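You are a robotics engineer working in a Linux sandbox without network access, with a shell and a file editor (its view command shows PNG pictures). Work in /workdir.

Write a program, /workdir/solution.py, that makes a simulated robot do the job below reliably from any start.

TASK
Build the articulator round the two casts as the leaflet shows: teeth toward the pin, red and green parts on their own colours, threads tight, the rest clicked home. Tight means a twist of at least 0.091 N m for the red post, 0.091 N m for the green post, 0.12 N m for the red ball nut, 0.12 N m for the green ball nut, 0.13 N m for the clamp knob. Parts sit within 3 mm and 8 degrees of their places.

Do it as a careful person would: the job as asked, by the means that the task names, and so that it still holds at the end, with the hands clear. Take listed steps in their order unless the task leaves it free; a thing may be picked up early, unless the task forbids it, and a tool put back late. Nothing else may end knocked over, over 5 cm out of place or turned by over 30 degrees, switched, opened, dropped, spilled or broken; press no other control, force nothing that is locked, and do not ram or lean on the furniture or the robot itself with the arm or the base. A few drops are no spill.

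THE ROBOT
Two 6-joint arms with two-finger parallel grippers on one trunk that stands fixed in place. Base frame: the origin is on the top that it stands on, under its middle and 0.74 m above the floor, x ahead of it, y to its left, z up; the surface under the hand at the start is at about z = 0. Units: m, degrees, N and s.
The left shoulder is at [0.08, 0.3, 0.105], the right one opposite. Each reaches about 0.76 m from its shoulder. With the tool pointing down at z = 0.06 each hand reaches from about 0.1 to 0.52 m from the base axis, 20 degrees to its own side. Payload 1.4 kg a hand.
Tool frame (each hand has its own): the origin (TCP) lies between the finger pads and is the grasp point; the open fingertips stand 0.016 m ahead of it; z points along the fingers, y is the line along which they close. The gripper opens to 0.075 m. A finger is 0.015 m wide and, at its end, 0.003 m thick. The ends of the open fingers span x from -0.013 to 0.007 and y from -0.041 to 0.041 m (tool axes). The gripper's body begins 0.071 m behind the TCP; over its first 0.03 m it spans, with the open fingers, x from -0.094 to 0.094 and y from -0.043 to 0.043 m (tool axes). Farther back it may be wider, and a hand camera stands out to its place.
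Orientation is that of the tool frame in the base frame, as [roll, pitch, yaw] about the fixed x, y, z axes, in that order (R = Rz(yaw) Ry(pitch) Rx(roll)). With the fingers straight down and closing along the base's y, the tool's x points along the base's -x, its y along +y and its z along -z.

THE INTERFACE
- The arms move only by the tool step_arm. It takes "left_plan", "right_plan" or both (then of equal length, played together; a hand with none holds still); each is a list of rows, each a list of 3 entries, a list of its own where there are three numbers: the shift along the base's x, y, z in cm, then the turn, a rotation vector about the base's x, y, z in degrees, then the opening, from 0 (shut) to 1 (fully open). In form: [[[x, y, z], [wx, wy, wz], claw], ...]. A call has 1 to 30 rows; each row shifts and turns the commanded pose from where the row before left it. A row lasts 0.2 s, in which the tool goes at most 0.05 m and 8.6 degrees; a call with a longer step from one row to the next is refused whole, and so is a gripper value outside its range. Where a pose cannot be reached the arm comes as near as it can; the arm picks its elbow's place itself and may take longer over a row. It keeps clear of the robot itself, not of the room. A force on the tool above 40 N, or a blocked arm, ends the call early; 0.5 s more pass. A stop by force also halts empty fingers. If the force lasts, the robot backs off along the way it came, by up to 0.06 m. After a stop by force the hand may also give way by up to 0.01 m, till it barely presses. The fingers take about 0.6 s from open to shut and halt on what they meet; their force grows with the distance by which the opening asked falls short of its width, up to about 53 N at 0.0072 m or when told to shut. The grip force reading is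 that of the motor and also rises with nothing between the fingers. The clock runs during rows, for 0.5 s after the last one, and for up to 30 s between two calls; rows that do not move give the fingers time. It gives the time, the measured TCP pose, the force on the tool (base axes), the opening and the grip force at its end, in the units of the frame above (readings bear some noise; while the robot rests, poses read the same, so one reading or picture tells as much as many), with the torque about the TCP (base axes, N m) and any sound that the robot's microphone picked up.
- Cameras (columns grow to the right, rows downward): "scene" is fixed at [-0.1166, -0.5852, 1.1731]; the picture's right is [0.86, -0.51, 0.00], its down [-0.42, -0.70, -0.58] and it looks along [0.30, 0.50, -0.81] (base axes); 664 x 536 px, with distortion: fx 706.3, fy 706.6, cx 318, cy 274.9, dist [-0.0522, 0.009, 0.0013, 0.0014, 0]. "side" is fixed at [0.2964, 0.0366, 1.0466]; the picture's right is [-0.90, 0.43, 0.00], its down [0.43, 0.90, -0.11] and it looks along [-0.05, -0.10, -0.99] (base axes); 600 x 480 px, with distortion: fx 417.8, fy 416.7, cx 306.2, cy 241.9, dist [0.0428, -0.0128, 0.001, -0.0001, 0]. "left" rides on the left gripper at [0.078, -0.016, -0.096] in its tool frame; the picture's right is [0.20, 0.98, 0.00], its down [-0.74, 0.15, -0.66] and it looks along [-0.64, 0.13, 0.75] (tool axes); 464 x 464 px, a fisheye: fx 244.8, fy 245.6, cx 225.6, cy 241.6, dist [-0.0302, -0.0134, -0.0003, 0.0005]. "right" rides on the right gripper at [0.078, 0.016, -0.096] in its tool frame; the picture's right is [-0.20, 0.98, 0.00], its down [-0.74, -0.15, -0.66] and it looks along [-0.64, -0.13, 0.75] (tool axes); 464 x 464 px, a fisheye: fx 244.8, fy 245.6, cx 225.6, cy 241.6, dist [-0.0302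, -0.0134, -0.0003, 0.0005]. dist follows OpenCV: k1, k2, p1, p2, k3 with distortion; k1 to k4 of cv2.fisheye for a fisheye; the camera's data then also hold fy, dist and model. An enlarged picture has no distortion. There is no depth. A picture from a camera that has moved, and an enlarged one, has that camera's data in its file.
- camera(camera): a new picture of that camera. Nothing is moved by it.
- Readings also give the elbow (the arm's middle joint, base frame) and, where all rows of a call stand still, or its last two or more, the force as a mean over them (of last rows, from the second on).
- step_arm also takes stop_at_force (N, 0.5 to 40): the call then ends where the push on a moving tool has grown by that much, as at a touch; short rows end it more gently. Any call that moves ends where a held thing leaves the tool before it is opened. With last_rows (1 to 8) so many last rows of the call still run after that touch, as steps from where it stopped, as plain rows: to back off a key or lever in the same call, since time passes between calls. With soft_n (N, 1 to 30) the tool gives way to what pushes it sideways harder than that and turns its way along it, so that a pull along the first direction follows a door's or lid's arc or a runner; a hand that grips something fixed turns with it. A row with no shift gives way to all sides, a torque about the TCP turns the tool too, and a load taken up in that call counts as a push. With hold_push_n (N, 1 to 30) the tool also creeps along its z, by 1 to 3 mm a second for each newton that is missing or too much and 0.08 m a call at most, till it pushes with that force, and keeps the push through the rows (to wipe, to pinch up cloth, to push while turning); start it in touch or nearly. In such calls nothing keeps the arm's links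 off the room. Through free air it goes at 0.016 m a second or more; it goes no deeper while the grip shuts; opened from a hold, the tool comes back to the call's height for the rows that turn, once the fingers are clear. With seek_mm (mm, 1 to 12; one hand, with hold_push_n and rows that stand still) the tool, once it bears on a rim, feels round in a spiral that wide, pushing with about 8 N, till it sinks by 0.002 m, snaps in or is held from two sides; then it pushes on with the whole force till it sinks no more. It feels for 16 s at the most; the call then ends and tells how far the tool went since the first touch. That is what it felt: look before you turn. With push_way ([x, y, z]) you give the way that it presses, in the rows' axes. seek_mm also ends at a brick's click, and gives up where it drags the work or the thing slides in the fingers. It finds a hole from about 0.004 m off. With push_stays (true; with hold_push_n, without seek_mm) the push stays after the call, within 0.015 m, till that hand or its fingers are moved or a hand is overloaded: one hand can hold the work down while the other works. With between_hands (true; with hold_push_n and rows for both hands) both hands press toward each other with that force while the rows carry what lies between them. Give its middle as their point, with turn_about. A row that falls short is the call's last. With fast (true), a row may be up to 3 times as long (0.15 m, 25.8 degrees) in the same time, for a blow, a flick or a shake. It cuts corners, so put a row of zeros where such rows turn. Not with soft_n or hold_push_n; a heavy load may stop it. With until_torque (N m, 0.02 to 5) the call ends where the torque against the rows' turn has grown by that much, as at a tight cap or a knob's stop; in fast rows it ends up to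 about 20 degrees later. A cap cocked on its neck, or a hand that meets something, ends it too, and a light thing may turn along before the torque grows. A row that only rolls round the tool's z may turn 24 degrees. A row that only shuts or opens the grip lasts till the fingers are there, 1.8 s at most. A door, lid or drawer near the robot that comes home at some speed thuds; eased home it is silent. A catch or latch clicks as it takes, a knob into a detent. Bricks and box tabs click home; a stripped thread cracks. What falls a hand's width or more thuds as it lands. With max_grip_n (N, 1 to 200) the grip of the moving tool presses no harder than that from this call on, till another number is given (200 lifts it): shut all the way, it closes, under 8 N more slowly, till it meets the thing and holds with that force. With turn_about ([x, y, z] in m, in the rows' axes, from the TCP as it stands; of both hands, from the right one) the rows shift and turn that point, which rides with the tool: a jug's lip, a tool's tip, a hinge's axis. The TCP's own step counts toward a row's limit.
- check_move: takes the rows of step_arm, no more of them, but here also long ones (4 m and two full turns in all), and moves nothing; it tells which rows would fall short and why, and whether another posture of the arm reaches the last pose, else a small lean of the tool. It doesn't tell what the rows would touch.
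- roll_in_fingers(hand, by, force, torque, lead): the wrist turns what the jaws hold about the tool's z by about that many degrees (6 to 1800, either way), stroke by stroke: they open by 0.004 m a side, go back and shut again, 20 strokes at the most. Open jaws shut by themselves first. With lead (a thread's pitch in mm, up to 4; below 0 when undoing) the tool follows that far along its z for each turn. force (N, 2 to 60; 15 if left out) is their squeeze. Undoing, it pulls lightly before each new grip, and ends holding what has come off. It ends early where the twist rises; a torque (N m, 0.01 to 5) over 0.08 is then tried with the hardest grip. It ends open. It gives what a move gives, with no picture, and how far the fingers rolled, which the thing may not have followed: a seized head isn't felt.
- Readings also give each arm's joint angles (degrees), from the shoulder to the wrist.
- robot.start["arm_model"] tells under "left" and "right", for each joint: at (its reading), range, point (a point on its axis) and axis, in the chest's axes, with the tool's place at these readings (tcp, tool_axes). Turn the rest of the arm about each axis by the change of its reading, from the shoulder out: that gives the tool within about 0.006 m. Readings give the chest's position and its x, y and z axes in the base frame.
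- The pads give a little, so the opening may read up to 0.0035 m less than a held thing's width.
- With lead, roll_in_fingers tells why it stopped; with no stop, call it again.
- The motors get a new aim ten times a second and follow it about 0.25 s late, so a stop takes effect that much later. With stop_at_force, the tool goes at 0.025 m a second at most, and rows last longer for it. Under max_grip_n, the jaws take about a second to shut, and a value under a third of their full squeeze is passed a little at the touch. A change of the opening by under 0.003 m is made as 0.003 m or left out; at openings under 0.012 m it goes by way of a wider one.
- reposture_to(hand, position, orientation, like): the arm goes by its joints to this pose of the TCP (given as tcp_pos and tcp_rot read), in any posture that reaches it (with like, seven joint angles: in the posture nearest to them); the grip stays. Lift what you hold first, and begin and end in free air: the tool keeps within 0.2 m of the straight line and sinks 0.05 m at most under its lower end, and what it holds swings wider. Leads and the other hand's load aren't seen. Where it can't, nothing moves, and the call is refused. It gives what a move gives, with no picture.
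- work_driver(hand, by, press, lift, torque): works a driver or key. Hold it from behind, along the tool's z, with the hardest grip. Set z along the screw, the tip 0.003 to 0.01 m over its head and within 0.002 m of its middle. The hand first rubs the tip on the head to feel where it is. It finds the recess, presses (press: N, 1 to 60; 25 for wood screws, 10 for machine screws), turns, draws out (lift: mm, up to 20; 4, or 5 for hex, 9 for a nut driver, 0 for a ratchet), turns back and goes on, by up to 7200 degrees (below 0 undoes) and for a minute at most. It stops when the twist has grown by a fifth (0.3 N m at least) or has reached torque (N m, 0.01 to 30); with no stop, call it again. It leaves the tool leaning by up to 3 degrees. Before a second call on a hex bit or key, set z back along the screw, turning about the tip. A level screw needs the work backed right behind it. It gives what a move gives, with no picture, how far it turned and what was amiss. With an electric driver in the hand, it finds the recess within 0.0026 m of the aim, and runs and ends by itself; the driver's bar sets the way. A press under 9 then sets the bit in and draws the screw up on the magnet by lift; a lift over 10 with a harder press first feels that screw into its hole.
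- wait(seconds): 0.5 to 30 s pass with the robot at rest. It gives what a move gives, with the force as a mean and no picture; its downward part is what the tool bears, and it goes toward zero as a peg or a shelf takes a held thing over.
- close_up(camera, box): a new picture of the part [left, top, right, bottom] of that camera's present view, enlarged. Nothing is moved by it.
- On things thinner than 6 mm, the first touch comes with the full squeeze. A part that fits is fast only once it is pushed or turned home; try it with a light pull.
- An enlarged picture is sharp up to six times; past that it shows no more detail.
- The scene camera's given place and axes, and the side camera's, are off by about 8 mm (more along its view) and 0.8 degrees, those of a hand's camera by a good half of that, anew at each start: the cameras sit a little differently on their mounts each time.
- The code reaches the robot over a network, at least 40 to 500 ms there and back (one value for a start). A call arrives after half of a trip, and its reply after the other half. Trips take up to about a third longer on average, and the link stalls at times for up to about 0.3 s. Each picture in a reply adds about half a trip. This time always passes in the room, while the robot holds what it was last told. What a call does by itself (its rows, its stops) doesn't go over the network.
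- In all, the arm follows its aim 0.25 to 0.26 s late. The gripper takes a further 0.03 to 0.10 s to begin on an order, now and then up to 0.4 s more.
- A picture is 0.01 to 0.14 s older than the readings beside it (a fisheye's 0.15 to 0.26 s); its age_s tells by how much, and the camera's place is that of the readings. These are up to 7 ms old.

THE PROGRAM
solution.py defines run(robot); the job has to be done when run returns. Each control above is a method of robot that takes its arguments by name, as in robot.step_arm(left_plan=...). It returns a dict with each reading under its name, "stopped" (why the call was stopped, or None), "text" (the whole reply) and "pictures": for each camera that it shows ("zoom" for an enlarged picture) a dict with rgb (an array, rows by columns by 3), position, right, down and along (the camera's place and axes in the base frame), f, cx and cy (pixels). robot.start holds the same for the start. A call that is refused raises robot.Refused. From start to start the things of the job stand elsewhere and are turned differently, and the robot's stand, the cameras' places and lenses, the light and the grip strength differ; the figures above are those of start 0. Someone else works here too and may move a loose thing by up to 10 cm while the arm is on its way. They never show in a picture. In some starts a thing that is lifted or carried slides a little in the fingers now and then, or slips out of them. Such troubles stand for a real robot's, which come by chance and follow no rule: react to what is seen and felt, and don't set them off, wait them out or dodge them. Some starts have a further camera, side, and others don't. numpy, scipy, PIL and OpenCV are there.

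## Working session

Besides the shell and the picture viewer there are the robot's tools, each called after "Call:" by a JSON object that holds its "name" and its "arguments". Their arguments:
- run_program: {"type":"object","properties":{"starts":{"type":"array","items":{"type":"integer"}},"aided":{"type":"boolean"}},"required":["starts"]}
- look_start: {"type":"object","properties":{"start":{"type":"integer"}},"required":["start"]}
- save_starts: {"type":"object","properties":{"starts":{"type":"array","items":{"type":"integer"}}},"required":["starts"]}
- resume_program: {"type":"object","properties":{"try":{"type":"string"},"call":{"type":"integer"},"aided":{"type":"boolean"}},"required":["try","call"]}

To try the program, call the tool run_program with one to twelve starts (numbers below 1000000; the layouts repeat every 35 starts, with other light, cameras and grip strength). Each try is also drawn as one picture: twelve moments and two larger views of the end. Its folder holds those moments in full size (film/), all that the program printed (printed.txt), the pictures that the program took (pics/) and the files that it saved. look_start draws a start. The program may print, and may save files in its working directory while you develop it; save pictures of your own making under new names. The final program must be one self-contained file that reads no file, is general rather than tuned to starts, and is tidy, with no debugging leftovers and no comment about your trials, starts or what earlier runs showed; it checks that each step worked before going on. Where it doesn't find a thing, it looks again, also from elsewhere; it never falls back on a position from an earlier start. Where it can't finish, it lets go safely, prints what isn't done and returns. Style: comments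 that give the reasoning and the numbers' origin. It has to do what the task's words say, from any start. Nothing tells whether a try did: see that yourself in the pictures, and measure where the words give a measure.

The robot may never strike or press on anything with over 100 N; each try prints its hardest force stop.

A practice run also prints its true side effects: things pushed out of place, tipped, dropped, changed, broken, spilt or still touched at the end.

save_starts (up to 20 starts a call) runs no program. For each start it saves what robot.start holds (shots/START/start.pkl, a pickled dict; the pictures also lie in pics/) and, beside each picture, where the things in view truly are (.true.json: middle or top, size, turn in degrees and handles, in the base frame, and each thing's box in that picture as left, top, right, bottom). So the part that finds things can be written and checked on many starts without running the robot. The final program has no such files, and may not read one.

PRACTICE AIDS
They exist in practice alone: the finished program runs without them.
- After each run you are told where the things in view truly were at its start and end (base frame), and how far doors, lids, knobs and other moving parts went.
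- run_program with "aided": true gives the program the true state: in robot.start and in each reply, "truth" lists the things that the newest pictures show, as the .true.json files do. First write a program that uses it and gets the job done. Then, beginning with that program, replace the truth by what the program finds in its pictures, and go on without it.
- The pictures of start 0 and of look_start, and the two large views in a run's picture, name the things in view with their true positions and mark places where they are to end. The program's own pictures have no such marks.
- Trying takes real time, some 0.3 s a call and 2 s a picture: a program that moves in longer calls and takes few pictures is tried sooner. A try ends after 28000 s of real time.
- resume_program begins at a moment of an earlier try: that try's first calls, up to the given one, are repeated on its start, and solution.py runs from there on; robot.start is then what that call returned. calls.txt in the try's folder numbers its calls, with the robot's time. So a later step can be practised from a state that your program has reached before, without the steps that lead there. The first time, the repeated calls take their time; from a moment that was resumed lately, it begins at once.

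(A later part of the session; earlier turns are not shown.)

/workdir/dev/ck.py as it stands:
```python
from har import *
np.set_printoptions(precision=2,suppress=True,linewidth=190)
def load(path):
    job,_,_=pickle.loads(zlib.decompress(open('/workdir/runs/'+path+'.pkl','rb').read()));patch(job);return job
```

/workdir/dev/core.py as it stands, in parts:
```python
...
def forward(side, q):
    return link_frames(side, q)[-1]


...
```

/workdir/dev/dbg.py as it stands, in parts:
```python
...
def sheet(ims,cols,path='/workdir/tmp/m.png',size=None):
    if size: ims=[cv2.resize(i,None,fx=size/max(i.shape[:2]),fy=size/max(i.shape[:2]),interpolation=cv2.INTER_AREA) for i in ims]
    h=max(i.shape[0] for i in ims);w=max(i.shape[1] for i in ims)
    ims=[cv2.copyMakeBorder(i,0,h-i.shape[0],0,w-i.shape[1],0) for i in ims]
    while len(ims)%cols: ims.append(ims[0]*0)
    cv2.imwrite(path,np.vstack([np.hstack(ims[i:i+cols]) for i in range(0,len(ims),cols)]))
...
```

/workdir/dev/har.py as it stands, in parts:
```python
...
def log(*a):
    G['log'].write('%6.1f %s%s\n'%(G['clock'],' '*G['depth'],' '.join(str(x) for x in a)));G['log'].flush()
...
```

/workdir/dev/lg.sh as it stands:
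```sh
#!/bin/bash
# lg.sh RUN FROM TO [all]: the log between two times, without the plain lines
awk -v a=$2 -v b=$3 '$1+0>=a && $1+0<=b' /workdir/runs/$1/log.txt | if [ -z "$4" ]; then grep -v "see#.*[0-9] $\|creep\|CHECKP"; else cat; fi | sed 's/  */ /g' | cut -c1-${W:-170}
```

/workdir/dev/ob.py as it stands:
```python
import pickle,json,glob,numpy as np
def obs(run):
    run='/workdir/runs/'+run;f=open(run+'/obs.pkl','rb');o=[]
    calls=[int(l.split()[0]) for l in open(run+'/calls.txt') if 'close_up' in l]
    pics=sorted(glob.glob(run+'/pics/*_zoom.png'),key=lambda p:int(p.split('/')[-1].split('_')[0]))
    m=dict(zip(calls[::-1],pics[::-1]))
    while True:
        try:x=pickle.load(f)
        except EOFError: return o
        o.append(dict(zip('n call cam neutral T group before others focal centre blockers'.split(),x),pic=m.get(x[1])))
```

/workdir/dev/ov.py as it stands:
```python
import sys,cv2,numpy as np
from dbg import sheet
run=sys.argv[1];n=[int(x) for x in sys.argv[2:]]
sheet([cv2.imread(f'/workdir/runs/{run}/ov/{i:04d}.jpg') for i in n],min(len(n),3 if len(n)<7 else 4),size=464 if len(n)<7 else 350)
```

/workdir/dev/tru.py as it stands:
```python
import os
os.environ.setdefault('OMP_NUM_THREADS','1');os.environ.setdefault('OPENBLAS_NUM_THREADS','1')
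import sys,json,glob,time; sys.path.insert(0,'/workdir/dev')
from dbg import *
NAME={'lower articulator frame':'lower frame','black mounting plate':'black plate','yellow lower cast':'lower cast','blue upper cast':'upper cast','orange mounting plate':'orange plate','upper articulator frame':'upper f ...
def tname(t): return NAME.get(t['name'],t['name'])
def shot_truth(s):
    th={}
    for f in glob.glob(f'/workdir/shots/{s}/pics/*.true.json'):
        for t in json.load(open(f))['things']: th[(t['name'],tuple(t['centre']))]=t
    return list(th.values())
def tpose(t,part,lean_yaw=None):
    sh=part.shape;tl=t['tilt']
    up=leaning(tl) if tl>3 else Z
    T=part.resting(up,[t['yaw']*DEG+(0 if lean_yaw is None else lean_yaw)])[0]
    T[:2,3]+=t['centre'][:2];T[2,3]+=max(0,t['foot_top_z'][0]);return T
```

View /workdir/tmp/m.png

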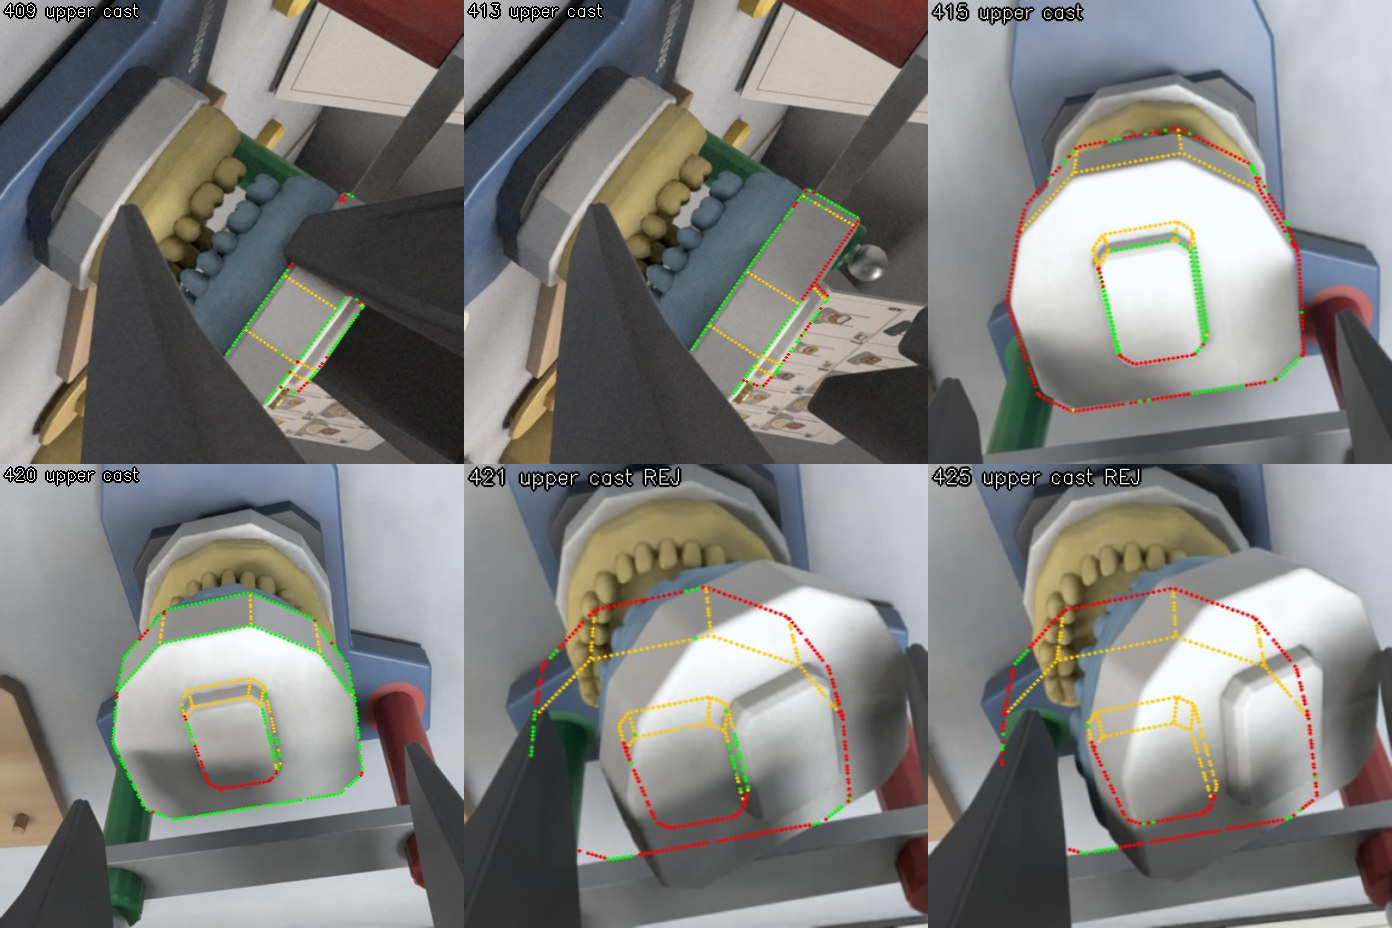

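```bash
cd /workdir; echo S22; W=150 dev/lg.sh 030_start22 255 365 | grep -v "travel\|send" | head -40;  W=150 dev/lg.sh 030_start22 555 720 | grep -v "travel\|send\|close_in" | head -50; echo S0; W=150 dev/lg.sh 030_start0 2215 2262 | head -20; W=150 dev/lg.sh 030_start0 1805 1832 all | head -20
```

```text
S22
 261.2 close_in = J2 0.63 rest [-0.1 0.0 0.0] tilt 1.6 p[434.3 -111.9 27.4] F[-2.8 -2.0 -1.6] Mz0.00 w37.9
 265.9 grasp = p[433.5 -112.2 20.8] F[1.8 0.9 0.5] Mz0.01 w26.6
 267.9 mate pin table
 283.9 witnesses = ['left', 'right'] eye [-91.1 314.8 209.2] q[ 9 -49 134 62 -8 90]
 283.9 see#36 le lower frame - su0.3 d[0.2 0.6 -0.5] 0.1 REJ
 283.9 see#37 le pin table - su0.0 d[0.0 0.0 0.0] 0.0 REJ
 283.9 see_seat = [1 1] h 15.8 off [-1.1 0.3] sd [1.4 1.9 1.0] tilt 0.4
 286.7 see#40 le lower frame - su0.1 d[-0.0 0.2 -0.1] 0.0 REJ
 286.7 see#41 le pin table - su0.0 d[0.0 0.0 0.0] 0.0 REJ
 286.7 see_seat = [1 1] h 11.2 off [0.1 1.0] sd [1.4 1.9 1.0] tilt 0.2
 286.7 close_in = J2 0.67 rest [0.3 -0.1 -0.0] tilt 0.3 p[242.6 122.8 41.8] F[-0.5 -0.5 3.3] Mz-0.14 w26.6
 289.6 sink = p[240.5 122.2 33.6] F[-1.8 -6.4 4.9] Mz0.04 w26.6
 289.6 see#44 le lower frame - su0.2 d[0.2 0.6 -0.3] 0.0 REJ
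 289.6 see#45 le pin table - su0.0 d[0.0 0.0 0.0] 0.0 REJ
 289.6 see_seat = [1 1] h 3.1 off [-0.5 -0.3] sd [1.4 1.9 1.0] tilt 1.3
 295.7 see#48 le lower frame - su0.2 d[-0.1 0.7 -0.5] 0.1 REJ
 295.7 see#49 le pin table - su0.0 d[0.0 0.0 0.0] 0.0 REJ
 295.7 see_seat = [1 1] h 2.4 off [-0.8 -0.9] sd [1.3 1.8 1.5] tilt 0.5
 302.6 TRUE pin table rel [-0.1 -64.1 22.0] yaw 74 tilt 0 z [17.0 27.0] frame [309.0 132.0] -87.0
 302.6 leave = h 2.4
 302.6 push_home pin table
 323.9 close_in = J2 1.50 rest [0.1 -0.3 -0.0] tilt 0.4 p[245.4 124.0 37.2] F[-1.6 1.0 -0.8] Mz-0.04 w37.9
 330.9 grasp = p[244.5 123.9 33.5] F[-0.1 1.7 1.8] Mz-0.05 w26.7
 330.9 TRUE pin table rel [-0.1 -64.1 22.0] yaw 74 tilt 0 z [17.0 27.0] frame [309.0 132.0] -87.0
 340.9 press = click False p[245.0 124.6 33.4] F[-2.4 2.0 0.4] Mz0.00 w26.7
 352.5 witnesses = ['right', 'left'] eye [17.8 -270.8 87.9] q[ 22 15 116 20 -59 2]
 352.5 see_seat = [2 2] h 1.4 off [-0.4 -0.0] sd [0.1 0.1 0.1] tilt 0.4
 360.8 TRUE pin table rel [-0.1 -64.1 22.0] yaw 74 tilt 0 z [17.0 27.0] frame [309.0 132.0] -87.0
 360.8 leave = h 1.4
 360.8 SETBACK pin table, attempt 1: the pin table is not home
 360.8 clear_hands 
 555.0 see#120 le upper cast - su0.0 d[0.0 0.0 0.0] 0.0 REJ
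 555.0 see_seat = [1 2] h 5.0 off [-1.2 -0.6] sd [0.7 0.4 1.6] tilt 0.5
 561.6 see#124 le upper cast - su0.0 d[0.0 0.0 0.0] 0.0 REJ
 561.6 see_seat = [1 2] h 6.2 off [0.5 -0.8] sd [0.7 0.4 1.5] tilt 0.1
 568.1 see#128 le upper cast - su0.0 d[0.0 0.0 0.0] 0.0 REJ
 568.1 see_seat = [1 2] h 7.7 off [0.9 2.8] sd [0.7 0.4 1.5] tilt 0.6
 572.5 see#132 le upper cast - su0.0 d[0.0 0.0 0.0] 0.0 REJ
 572.5 see_seat = [1 2] h 6.2 off [-1.5 -2.6] sd [0.7 0.4 1.5] tilt 0.7
 578.1 see#136 le upper cast - su0.0 d[0.0 0.0 0.0] 0.0 REJ
 578.1 see_seat = [1 2] h 4.6 off [0.0 -0.0] sd [0.7 0.4 1.5] tilt 0.5
 580.9 sink = p[309.2 125.8 90.4] F[-2.0 -6.5 1.5] Mz0.07 w58.7
 580.9 see#140 le upper cast - su0.0 d[0.0 0.0 0.0] 0.0 REJ
 580.9 see_seat = [1 2] h -5.0 off [-0.7 0.3] sd [0.7 0.4 1.5] tilt 1.0
 580.9 TRUE upper cast rel [0.2 -1.0 77.0] yaw 0 tilt 1 z [55.0 99.0] frame [309.0 132.0] -87.0
 589.4 >> stopped in row 3 (right hand): the arm was blocked; the commanded pose is now the measured one
 591.8 press = click False p[308.8 126.7 90.0] F[-0.1 2.9 3.5] Mz0.02 w58.5
 594.7 see#144 le upper cast - su0.0 d[0.0 0.0 0.0] 0.0 REJ
 594.7 see_seat = [1 2] h -6.3 off [-0.7 0.4] sd [0.7 0.4 1.8] tilt 1.4
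 594.7 see#148 le upper cast - su0.1 d[0.2 0.0 0.0] 0.4 REJ
 594.7 see_seat = [1 2] h -6.5 off [-0.8 0.4] sd [0.9 0.4 2.1] tilt 1.4
 594.7 SETBACK upper cast, attempt 1: the upper cast does not sit on its pegs
 594.7 clear_hands 
 616.1 plan upper cast left final=True tilt 1>0 take[-0.0 5.0 18.0] q[-30 17 95 70 1 -31]>[-30 16 94 70 0 -31] 0.2s
 622.7 pick upper cast
 638.6 grasp = p[313.3 126.4 83.9] F[2.5 -0.5 2.0] Mz-0.05 w58.3
 640.6 mate upper cast
 653.2 witnesses = ['right', 'left'] eye [-127.1 -209.1 -21.8] q[ 54 -18 160 -42 -8 1]
 653.2 see#158 ri lower frame 0.18 su1.7 d[0.2 0.4 2.9] 0.2 REJ
 653.2 see_seat = [2 1] h 9.2 off [0.6 4.0] sd [0.5 0.3 0.8] tilt 1.5
 656.3 see_seat = [2 2] h 11.7 off [-4.1 -0.4] sd [0.2 0.2 0.3] tilt 1.6
 659.5 see_seat = [2 2] h 10.9 off [-0.0 -0.7] sd [0.2 0.2 0.3] tilt 0.7
 662.7 see_seat = [2 2] h 10.7 off [1.0 -1.4] sd [0.2 0.2 0.3] tilt 0.6
 665.9 see_seat = [2 2] h 10.7 off [0.6 -1.9] sd [0.2 0.2 0.3] tilt 0.7
 669.1 see_seat = [2 2] h 10.6 off [1.3 -0.6] sd [0.2 0.2 0.3] tilt 1.3
 672.6 sink = p[312.3 125.2 86.3] F[-0.1 0.9 1.2] Mz-0.03 w58.3
 672.6 see_seat = [2 2] h -1.2 off [-0.2 0.2] sd [0.2 0.2 0.2] tilt 3.1
 672.6 TRUE upper cast rel [0.2 -1.0 78.0] yaw -1 tilt 3 z [55.0 101.0] frame [309.0 132.0] -87.0
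 683.6 press = click False p[311.8 124.0 86.2] F[1.1 0.8 0.4] Mz-0.03 w58.3
 686.4 see_seat = [2 2] h -3.0 off [-0.1 0.6] sd [0.1 0.2 0.2] tilt 1.3
 686.4 see_seat = [2 2] h -3.0 off [-0.0 0.6] sd [0.1 0.2 0.2] tilt 1.4
 695.4 TRUE upper cast rel [-0.8 -1.0 77.0] yaw 0 tilt 0 z [56.0 98.0] frame [309.0 132.0] -87.0
 695.4 leave = h -0.6
 695.4 push_home upper cast
 707.0 grasp = p[312.0 127.8 87.2] F[0.3 -0.4 -0.5] Mz-0.02 w58.3
 707.0 TRUE upper cast rel [-0.8 -1.0 77.0] yaw 0 tilt 0 z [56.0 98.0] frame [309.0 132.0] -87.0
 716.8 press = click False p[311.8 127.3 87.1] F[0.5 -1.3 -0.7] Mz-0.03 w58.3
S0
2219.5 TRUE pin table rel [0.1 -63.5 21.0] yaw 59 tilt 0 z [16.0 26.0] frame [292.0 144.0] -107.0
2219.5 leave = h 0.0
2219.5 ===== lower cast
2219.5 plan lower cast left final=False tilt 7>7 take[-0.0 5.5 1.6] q[ 18 3 128 55 -2 22]>[-49 -8 139 48 7 -94] 0.3s
2224.7 travel = left p[229.1 377.6 60.2] F[0.8 -1.6 3.4] Mz-0.09 w69.0
2224.7 pick lower cast
2231.5 close_in = J2 1.93 rest [-0.1 -0.1 0.0] tilt 1.6 p[232.4 380.4 23.4] F[0.3 -0.8 -0.4] Mz0.00 w69.0
2239.7 grasp = p[230.9 380.0 19.1] F[0.0 -0.9 2.0] Mz-0.02 w58.3
2243.5 SETBACK lower cast, attempt 1: the lower cast is not in the fingers
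2243.5 clear_hands 
2250.8 find lower cast
2254.5 travel = left p[201.7 367.3 235.7] F[0.2 2.0 4.4] Mz0.11 w69.3
2254.5 admit left lower cast 0.48 at [219.4 378.4 16.3]
2254.5 plan lower cast left final=False tilt 30>30 take[0.8 -0.0 3.9] q[-18 -7 149 49 -28 68]>[-68 24 114 70 11 -21] 0.5s
2261.5 travel = left p[216.8 367.5 53.2] F[0.9 1.7 3.1] Mz0.09 w64.3
2261.5 pick lower cast
1815.3 stroke = 200>199 deg firm=0 twist 0.10
1819.5 see#302 le lower frame 0.21 su2.3 d[-6.0 -2.6 -0.4] 2.5 REJ
1826.0 creep = [0.0 -0.1 0.0 4.5 1.2 -0.0]
1829.8 SETBACK green ball nut, attempt 1: the fingers have missed the green ball nut
1829.8 clear_hands 
```

```bash
cd /workdir/dev; W=150 ./lg.sh 030_start22 330 375 | grep "send\|heard\|press"; grep "see#" ../runs/030_start0/log.txt | awk '$1>3190 && $1<3210 || $1>3530 && $1<3535 || $1>3590 && $1<3595 || $1>3799 && $1<3801|| $1>2985 && $1<2988' | cut -c1-90 | sed 's/  */ /g'
```

```text
 340.9 press = click False p[245.0 124.6 33.4] F[-2.4 2.0 0.4] Mz0.00 w26.7
2986.7 see#644 le lower frame 0.70 su2.9 d[-0.3 0.0 0.1] 0.3 
2986.7 see#645 le guide pin - su0.0 d[0.0 0.0 0.0] 0.0 REJ
2986.7 see#646 ri lower frame 0.68 su2.2 d[-0.9 -0.1 1.1] 0.3 
2986.7 see#647 ri guide pin 0.58 su2.1 d[1.7 2.1 3.0] 0.2 
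3192.3 see#727 ri lower frame 0.62 su3.0 d[1.3 -3.6 0.9] 1.4 
3192.3 see#728 ri lower frame 0.65 su3.1 d[-1.5 -0.9 -0.3] 0.6 
3192.3 see#729 ri clamp knob 0.57 su1.2 d[2.6 -3.6 0.4] 1.6 
3192.3 see#730 le lower frame 0.62 su1.8 d[1.8 2.5 0.0] 0.1 
3192.3 see#731 le clamp knob 0.52 su0.4 d[-0.0 -0.0 -0.0] 0.3 
3196.4 see#732 ri lower frame 0.64 su2.9 d[-1.6 -1.0 -0.2] 0.3 
3196.4 see#733 ri clamp knob 0.64 su0.8 d[-0.3 0.9 -0.6] 1.0 
3196.4 see#734 le lower frame 0.62 su1.8 d[2.1 0.7 0.7] 0.2 
3196.4 see#735 le clamp knob 0.43 su0.7 d[-0.4 -0.3 0.1] 0.9 
3201.7 see#736 ri lower frame 0.65 su3.0 d[-0.8 -0.5 0.1] 0.4 
3201.7 see#737 ri clamp knob 0.45 su1.2 d[1.1 -3.6 1.6] 0.5 
3201.7 see#738 le lower frame 0.63 su2.0 d[-0.3 -0.1 -0.1] 0.3 
3201.7 see#739 le clamp knob 0.12 su0.4 d[-0.6 -0.1 -0.1] 0.4 REJ
3207.1 see#740 ri lower frame 0.64 su2.3 d[0.1 -0.4 -0.3] 0.3 
3207.1 see#741 ri clamp knob 0.40 su0.5 d[-0.6 -0.4 0.0] 0.7 
3207.1 see#742 le lower frame 0.64 su2.0 d[-0.2 -0.1 -0.1] 0.2 
3207.1 see#743 le clamp knob 0.13 su0.5 d[-0.2 0.1 -0.1] 0.8 REJ
3531.8 see#799 ri lower frame 0.56 su1.6 d[-2.1 -1.1 -2.1] 0.7 
3531.8 see#800 ri lower frame 0.59 su0.5 d[-1.0 0.2 -0.4] 0.4 
3531.8 see#801 ri clamp knob 0.27 su1.0 d[0.5 -0.2 1.6] 0.1 REJ
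3531.8 see#802 le lower frame 0.55 su1.7 d[-0.5 -0.3 -2.0] 0.5 
3531.8 see#803 le clamp knob 0.54 su0.3 d[0.1 0.4 0.6] 0.1 
3591.7 see#813 ri lower frame 0.62 su1.8 d[-2.3 1.4 -8.0] 1.5 
3591.7 see#814 ri lower frame 0.58 su2.2 d[-0.1 0.4 -1.5] 0.3 
3591.7 see#815 ri support pin 0.81 su0.4 d[-1.3 -0.5 -0.8] 0.5 
3591.7 see#816 le lower frame 0.47 su1.3 d[1.9 0.2 -0.5] 0.6 
3591.7 see#817 le support pin 0.86 su0.8 d[0.3 -0.3 -0.2] 0.3 
3799.9 see#886 ri lower frame 0.63 su2.7 d[-3.6 0.7 -1.5] 1.0 
3799.9 see#887 ri lower frame 0.66 su1.7 d[-0.7 -0.6 0.3] 0.1 
3799.9 see#888 ri joint cap 0.49 su0.4 d[-0.7 0.7 -0.5] 0.6 
3799.9 see#889 le lower frame 0.59 su0.8 d[1.3 1.5 -0.6] 0.6 
3799.9 see#890 le joint cap 0.76 su0.2 d[-0.0 -0.2 0.2] 0.2 
```

```bash
cd /workdir/dev; python3 ov.py 030_start0 644 727 737 739 801 886
```

```text
(no output)
```

View /workdir/tmp/m.png

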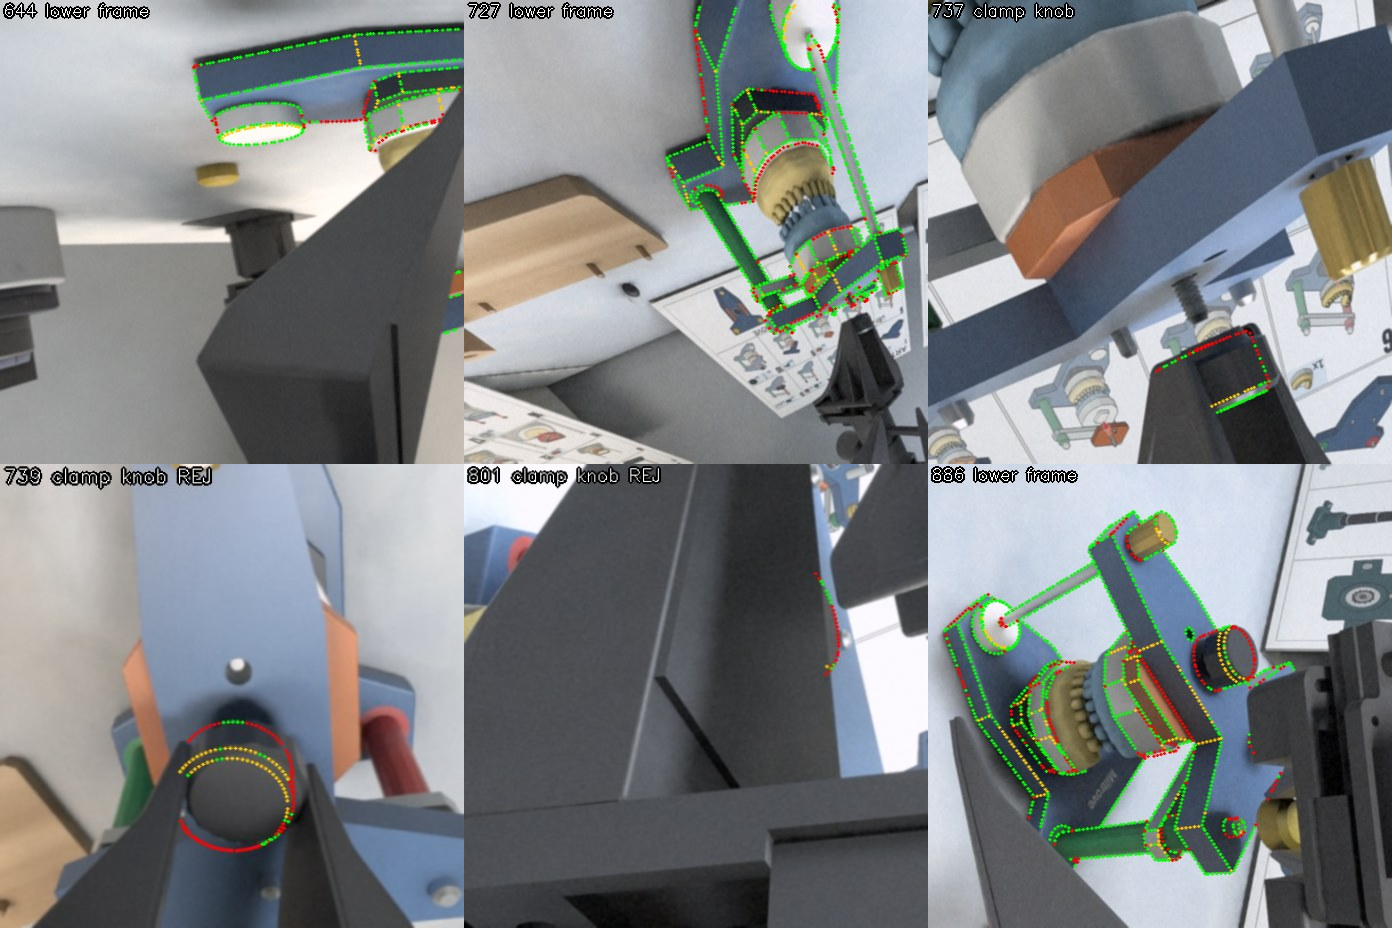

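```bash
cd /workdir; cat > dev/ms.py <<'EOF'
# per mate: sinks, helper failures, time
import sys,re,glob
for run in sorted(sum([glob.glob('/workdir/runs/%s*/log.txt'%a) for a in sys.argv[1:]],[])):
    o=[];cur=None;t0=0
    for l in open(run):
        w=l.split()
        if len(w)<2: continue
        try: t=float(w[0])
        except: continue
        if w[1]=='=====':
            if cur: o.append('%s %ds s%d r%d/%d%s'%(cur['n'],t-cur['t'],cur['s'],cur['r'],cur['a'],cur['x']))
            cur=dict(n=''.join(x[:3] for x in w[2:]),t=t,s=0,r=0,a=0,x='')
        elif cur:
            if w[1]=='sink': cur['s']+=1
            if w[1]=='set_down': cur['s']-=1;cur['x']+='D'
            if w[1].startswith('see#'): cur['a']+=1;cur['r']+='REJ' in l
            if w[1]=='SETBACK': cur['x']+='!'
    if cur: o.append('%s %ds s%d r%d/%d%s'%(cur['n'],t-cur['t'],cur['s'],cur['r'],cur['a'],cur['x']))
    print(run.split('/')[-2][4:],'|'.join(o))
EOF
python3 dev/ms.py 030; python3 - <<'EOF'
import sys;sys.path.insert(0,'/workdir/dev')
from ck import *
f=open('/workdir/runs/030_start22/sends.pkl','rb')
while True:
    try: x=pickle.load(f)
    except EOFError: break
    if x[2]=='send' and x[3]=='press' or 'press' in x[2:4]:
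        if 330<x[0]<420: print('%.0f'%x[0],x[1],x[9],(forward(x[1],x[7])[:3,3]/MM).round(1),x[8])
EOF
grep heard runs/030_start22/log.txt
```

```text
start0 redpos 340s s1 r6/60|grepos 321s s1 r0/58|crobar 85s s1 r0/40|redbalnut 520s s2 r0/95D!!|grebalnut 553s s1 r1/64D!|blapla 135s s1 r3/48D|pintab 78s s1 r0/28|lowcas 153s s1 r0/54!D|uppcas 303s s2 r3/100!!|orapla 120s s1 r0/31|uppfra 144s s2 r0/54|guipin 205s s3 r13/87|clakno 395s s2 r6/84|suppin 122s s1 r0/38|joicap 87s s1 r0/35|joicap 91s s1 r1/38
start11 redpos 318s s1 r0/59|grepos 319s s1 r0/55|crobar 79s s1 r0/39|redbalnut 403s s1 r0/51|grebalnut 451s s1 r0/72D|blapla 81s s1 r0/29|pintab 116s s1 r1/30!|lowcas 82s s1 r0/40|uppcas 291s s1 r8/153!!D!!
start13 redpos 287s s1 r0/57|grepos 293s s1 r0/58|crobar 71s s1 r0/39|redbalnut 374s s1 r0/54!|grebalnut 10s s0 r0/0!!!!
start20 blapla 102s s4 r48/154|pintab 76s s1 r5/30|lowcas 49s s-1 r0/5!!D!!
start22 blapla 58s s1 r0/27|pintab 174s s1 r8/39!|lowcas 86s s1 r0/40|uppcas 243s s2 r10/95!|orapla 129s s1 r0/48|uppfra 1239s s2 r238/1181!!!!
start3 redpos 1140s s1 r128/528!!D!!
start8 blapla 111s s1 r20/56!|pintab 87s s1 r0/35|lowcas 76s s1 r0/39|uppcas 122s s1 r0/39!|orapla 120s s1 r1/33|uppfra 157s s2 r1/70|guipin 1022s s3 r138/587!!D!!
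333 left [-3.6  3.7  9.1] [248.4 124.   32.9] True
334 left [-3.7  2.2 14.1] [248.8 124.3  32.5] True
336 left [-3.7  4.  19.2] [248.7 123.9  32.2] True
337 left [-2.6  2.4 26.6] [248.8 124.4  31. ] True
338 left [-3.3  2.4 31.1] [247.5 125.   28.4] True
340 left [-0.7  0.6  1.7] [248.5 124.7  33.6] True
383 left [-2.6  2.8  7.4] [247.4 125.6  33.1] True
384 left [-4.3  3.2 13.1] [247.6 125.9  32.6] True
385 left [-2.9  3.  18.6] [247.  125.1  32.3] True
387 left [-3.9  2.3 22.2] [247.1 125.2  32. ] True
388 left [-1.9  1.6 28.1] [246.2 126.1  28.8] True
390 left [-1.9  2.6  0.4] [246.5 125.6  33.9] True
```

```bash
cd /workdir/dev; python3 - <<'EOF'
from ob import *
import cv2
from dbg import sheet
o=obs('030_start0');d={x['n']:x for x in o}
ims=[cv2.imread(d[n]['pic']) for n in (813,886,855,858)]
for n in (813,886,855,858): print(n,d[n]['cam'],d[n]['focal'],d[n]['T'][:3,3])
ims=[cv2.resize((255*(i/255.)**0.6).astype('uint8'),None,fx=1.5,fy=1.5,interpolation=cv2.INTER_CUBIC) for i in ims]
sheet(ims,2)
from tru import *
for s in (0,20):
  for t in shot_truth(s):
    if tname(t) in('clamp knob','upper frame','joint cap','orange plate','upper cast','lower cast','pin table','guide pin','support pin','black plate'): print(tname(t),t['foot_top_z'],t.get('size'),t['tilt'])
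EOF
```

```text
813 right 452.8 [ 0.53 -0.03  0.19]
886 right 605.7 [ 0.12 -0.06  0.27]
855 left 525.3987564572917 [0.36 0.12 0.23]
858 right 806.4 [0.12 0.07 0.17][ WARN:0@0.268] global loadsave.cpp:275 findDecoder imread_(''): can't open/read file: check file path/integrity
Traceback (most recent call last):
  File "<stdin>", line 7, in <module>
TypeError: unsupported operand type(s) for /: 'NoneType' and 'float'
```

View /workdir/tmp/m.png

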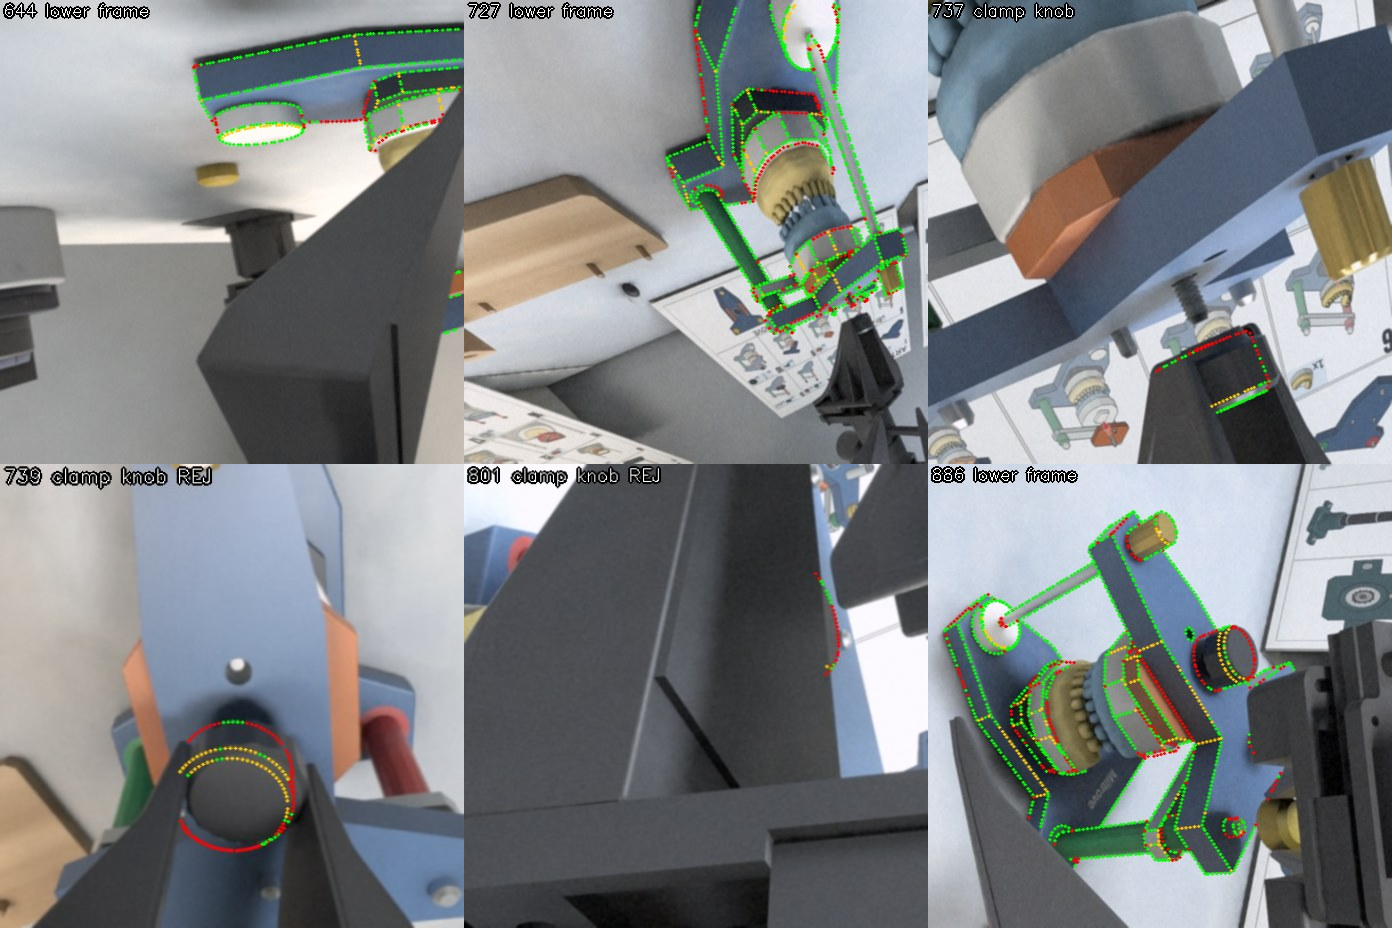

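```bash
cd /workdir; for s in 0 8 11 22; do ls runs/030_start$s/pics/*_zoom.png | wc -l; ls runs/030_start$s/pics | sort -n | tail -1; grep -c close_up runs/030_start$s/calls.txt; done; df -h /workdir | tail -1; cd dev; python3 - <<'EOF'
from tru import *
for s in (0,):
  for t in shot_truth(s):
    if tname(t) in('clamp knob','upper frame','joint cap','orange plate','upper cast','lower cast','pin table','guide pin','support pin','black plate'): print(tname(t),t['foot_top_z'],t.get('size'),t['tilt'])
EOF
python3 - <<'EOF'
import cv2,sys
sys.path.insert(0,'/workdir/dev')
from dbg import sheet
ims=[cv2.imread('/workdir/runs/030_start0/ov/%04d.jpg'%n) for n in (813,858)]
sheet([cv2.resize(i,None,fx=1.6,fy=1.6,interpolation=cv2.INTER_CUBIC) for i in ims],2)
EOF
```

```text
684
2506_side.png
684
525
1186_zoom.png
525
414
1464_zoom.png
414
717
1456_zoom.png
717
/dev/vda        252G  6.6G   75G   9% /
black plate [0.0, 0.013] [0.058, 0.05, 0.013] 0
lower cast [0.0, 0.033] [0.059, 0.054, 0.033] 0
upper cast [0.0, 0.042] [0.059, 0.054, 0.042] 0
orange plate [0.0, 0.03] [0.058, 0.05, 0.03] 0
upper frame [0.0, 0.02] [0.128, 0.145, 0.02] 0
guide pin [0.01, 0.113] [0.014, 0.014, 0.103] 0
pin table [0.0, 0.01] [0.028, 0.028, 0.01] 0
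clamp knob [0.0, 0.015] [0.026, 0.026, 0.014] 0
joint cap [-0.003, 0.024] [0.022, 0.022, 0.011] 42
joint cap [0.0, 0.011] [0.022, 0.022, 0.011] 0
```

View /workdir/tmp/m.png

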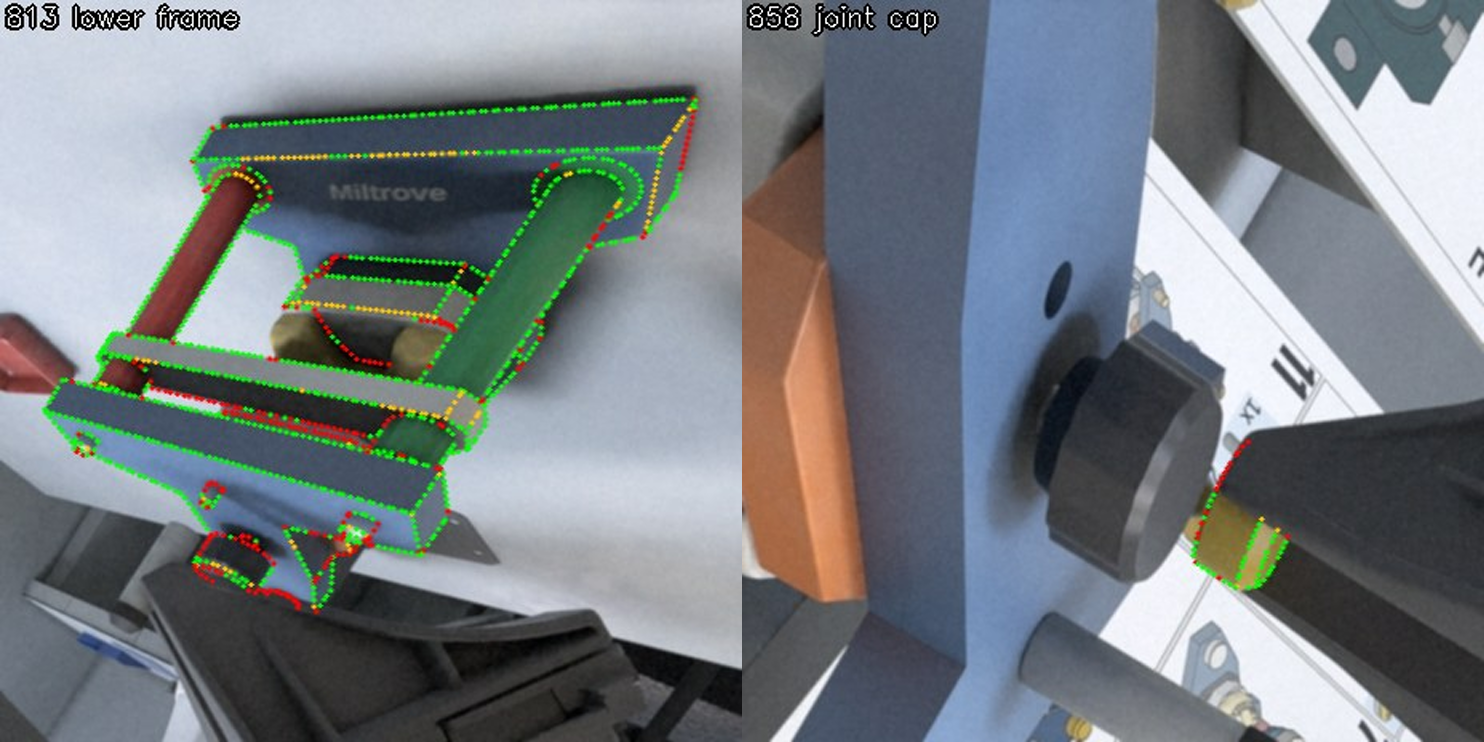

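```bash
cd /workdir/dev; python3 - <<'EOF'
from ck import *
from ob import *
o=obs('030_start0');d={x['n']:x for x in o}
calls=[int(l.split()[0]) for l in open('/workdir/runs/030_start0/calls.txt') if 'close_up' in l]
print(d[858]['call'],calls[-5:],o[-1]['call'])
import glob
pics=sorted(glob.glob('/workdir/runs/030_start0/pics/*_zoom.png'),key=lambda p:int(p.split('/')[-1].split('_')[0]))
mine=sorted(set(x['call'] for x in o));k=len(mine)-mine.index(d[858]['call'])
im=cv2.imread(pics[-k]);print(im.shape,k)
s=im.shape[0]/464
c=im[int(170*s):int(380*s),int(150*s):int(330*s)]
c=cv2.resize((255*(c/255.)**0.5).astype('uint8'),(720,840),interpolation=cv2.INTER_CUBIC)
cv2.imwrite('/workdir/tmp/m.png',c)
f=open('/workdir/runs/030_start0/sends.pkl','rb')
while True:
    try: x=pickle.load(f)
    except EOFError: break
    if 3415<x[0]<3520 and 'follow' in x[2:4]: print('%.0f'%x[0],x[9],x[10],(forward(x[1],x[7])[:3,3]/MM).round(1),'q6 %.1f lead %.1f'%(x[7][5]/DEG,(x[6][-1][5]-x[7][5])/DEG))
EOF
grep -v "^ *[0-9]* \(step_arm\|close_up\)" ../runs/030_start0/calls.txt | tail -3; head -3 ../runs/030_start0/calls.txt
```

```text
2338 [2414, 2418, 2419, 2421, 2422] 2423
(464, 464, 3) 34
3427 [ 5.1 -4.6  3.4] [0.   0.02 0.22] [287.9 121.7 136.3] q6 85.5 lead 1.5
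3435 [ 5.7 -4.4  3.2] [-0.07  0.06 -0.1 ] [297.2 133.2 138.9] q6 -94.1 lead -1.2
3444 [ 5.  -4.1  3.6] [0.08 0.09 0.12] [289.7 121.8 135.1] q6 70.1 lead 1.4
3452 [ 4.9 -3.6  3.3] [-0.04  0.06 -0.08] [296.5 133.1 137.7] q6 -94.2 lead -1.2
3457 [-4.9  1.6  9.4] [0.3  0.31 0.07] [296.5 132.6 133.9] q6 -83.6 lead 1.4
3459 [-4.6  1.2 10.3] [0.25 0.33 0.06] [296.8 132.1 133. ] q6 -72.2 lead 1.5
3462 [-4.4  2.4  9.7] [0.11 0.19 0.16] [297.1 131.3 132.1] q6 -61.1 lead 1.5
3463 [-5.9  2.3  8.9] [ 0.02 -0.08  0.19] [297.3 131.  131.7] q6 -57.5 lead 1.6
3470 [ 5.5 -3.8  4. ] [ 0.05 -0.01 -0.09] [296.  133.  137.9] q6 -94.0 lead -1.3
3481 [-5.9  3.5  9. ] [ 0.02 -0.2   0.26] [297.7 131.5 133.9] q6 -83.4 lead 1.6
3483 [-5.3  4.4  8.6] [ 0.   -0.29  0.27] [298.  131.1 132.9] q6 -71.7 lead 1.4
3486 [-5.7  4.1  8.5] [-0.03 -0.18  0.25] [298.  130.5 131.9] q6 -60.5 lead 1.4
3487 [-0.7  0.2  6.8] [0.28 0.35 0.07] [297.9 130.4 133.4] q6 -56.6 lead 1.1
3494 [ 4.5 -3.9  3. ] [-0.04  0.02 -0.09] [297.7 131.5 139.1] q6 -94.8 lead -0.8
3502 [-6.1  2.6  9.2] [ 0.06 -0.19  0.22] [297.2 130.9 133.9] q6 -84.1 lead 1.7
3504 [-5.6  2.9  8.7] [ 0.14 -0.1   0.16] [297.3 130.4 133. ] q6 -72.1 lead 1.3
3507 [-6.8  4.5  8. ] [-0.19 -0.23  0.24] [297.6 130.2 132. ] q6 -60.9 lead 1.2
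3508 [ 0.5 -0.6  6.3] [0.15 0.35 0.08] [297.  130.1 133.5] q6 -57.1 lead 1.1
3515 [ 4.7 -3.6  3.9] [ 0.1   0.01 -0.06] [297.3 132.6 139.5] q6 -94.0 lead -1.3
2433 3844.9 s step_arm
2434 3845.3 s camera
2435 3845.7 s camera
1 0.5 s close_up
2 5.9 s step_arm
3 6.3 s close_up
```

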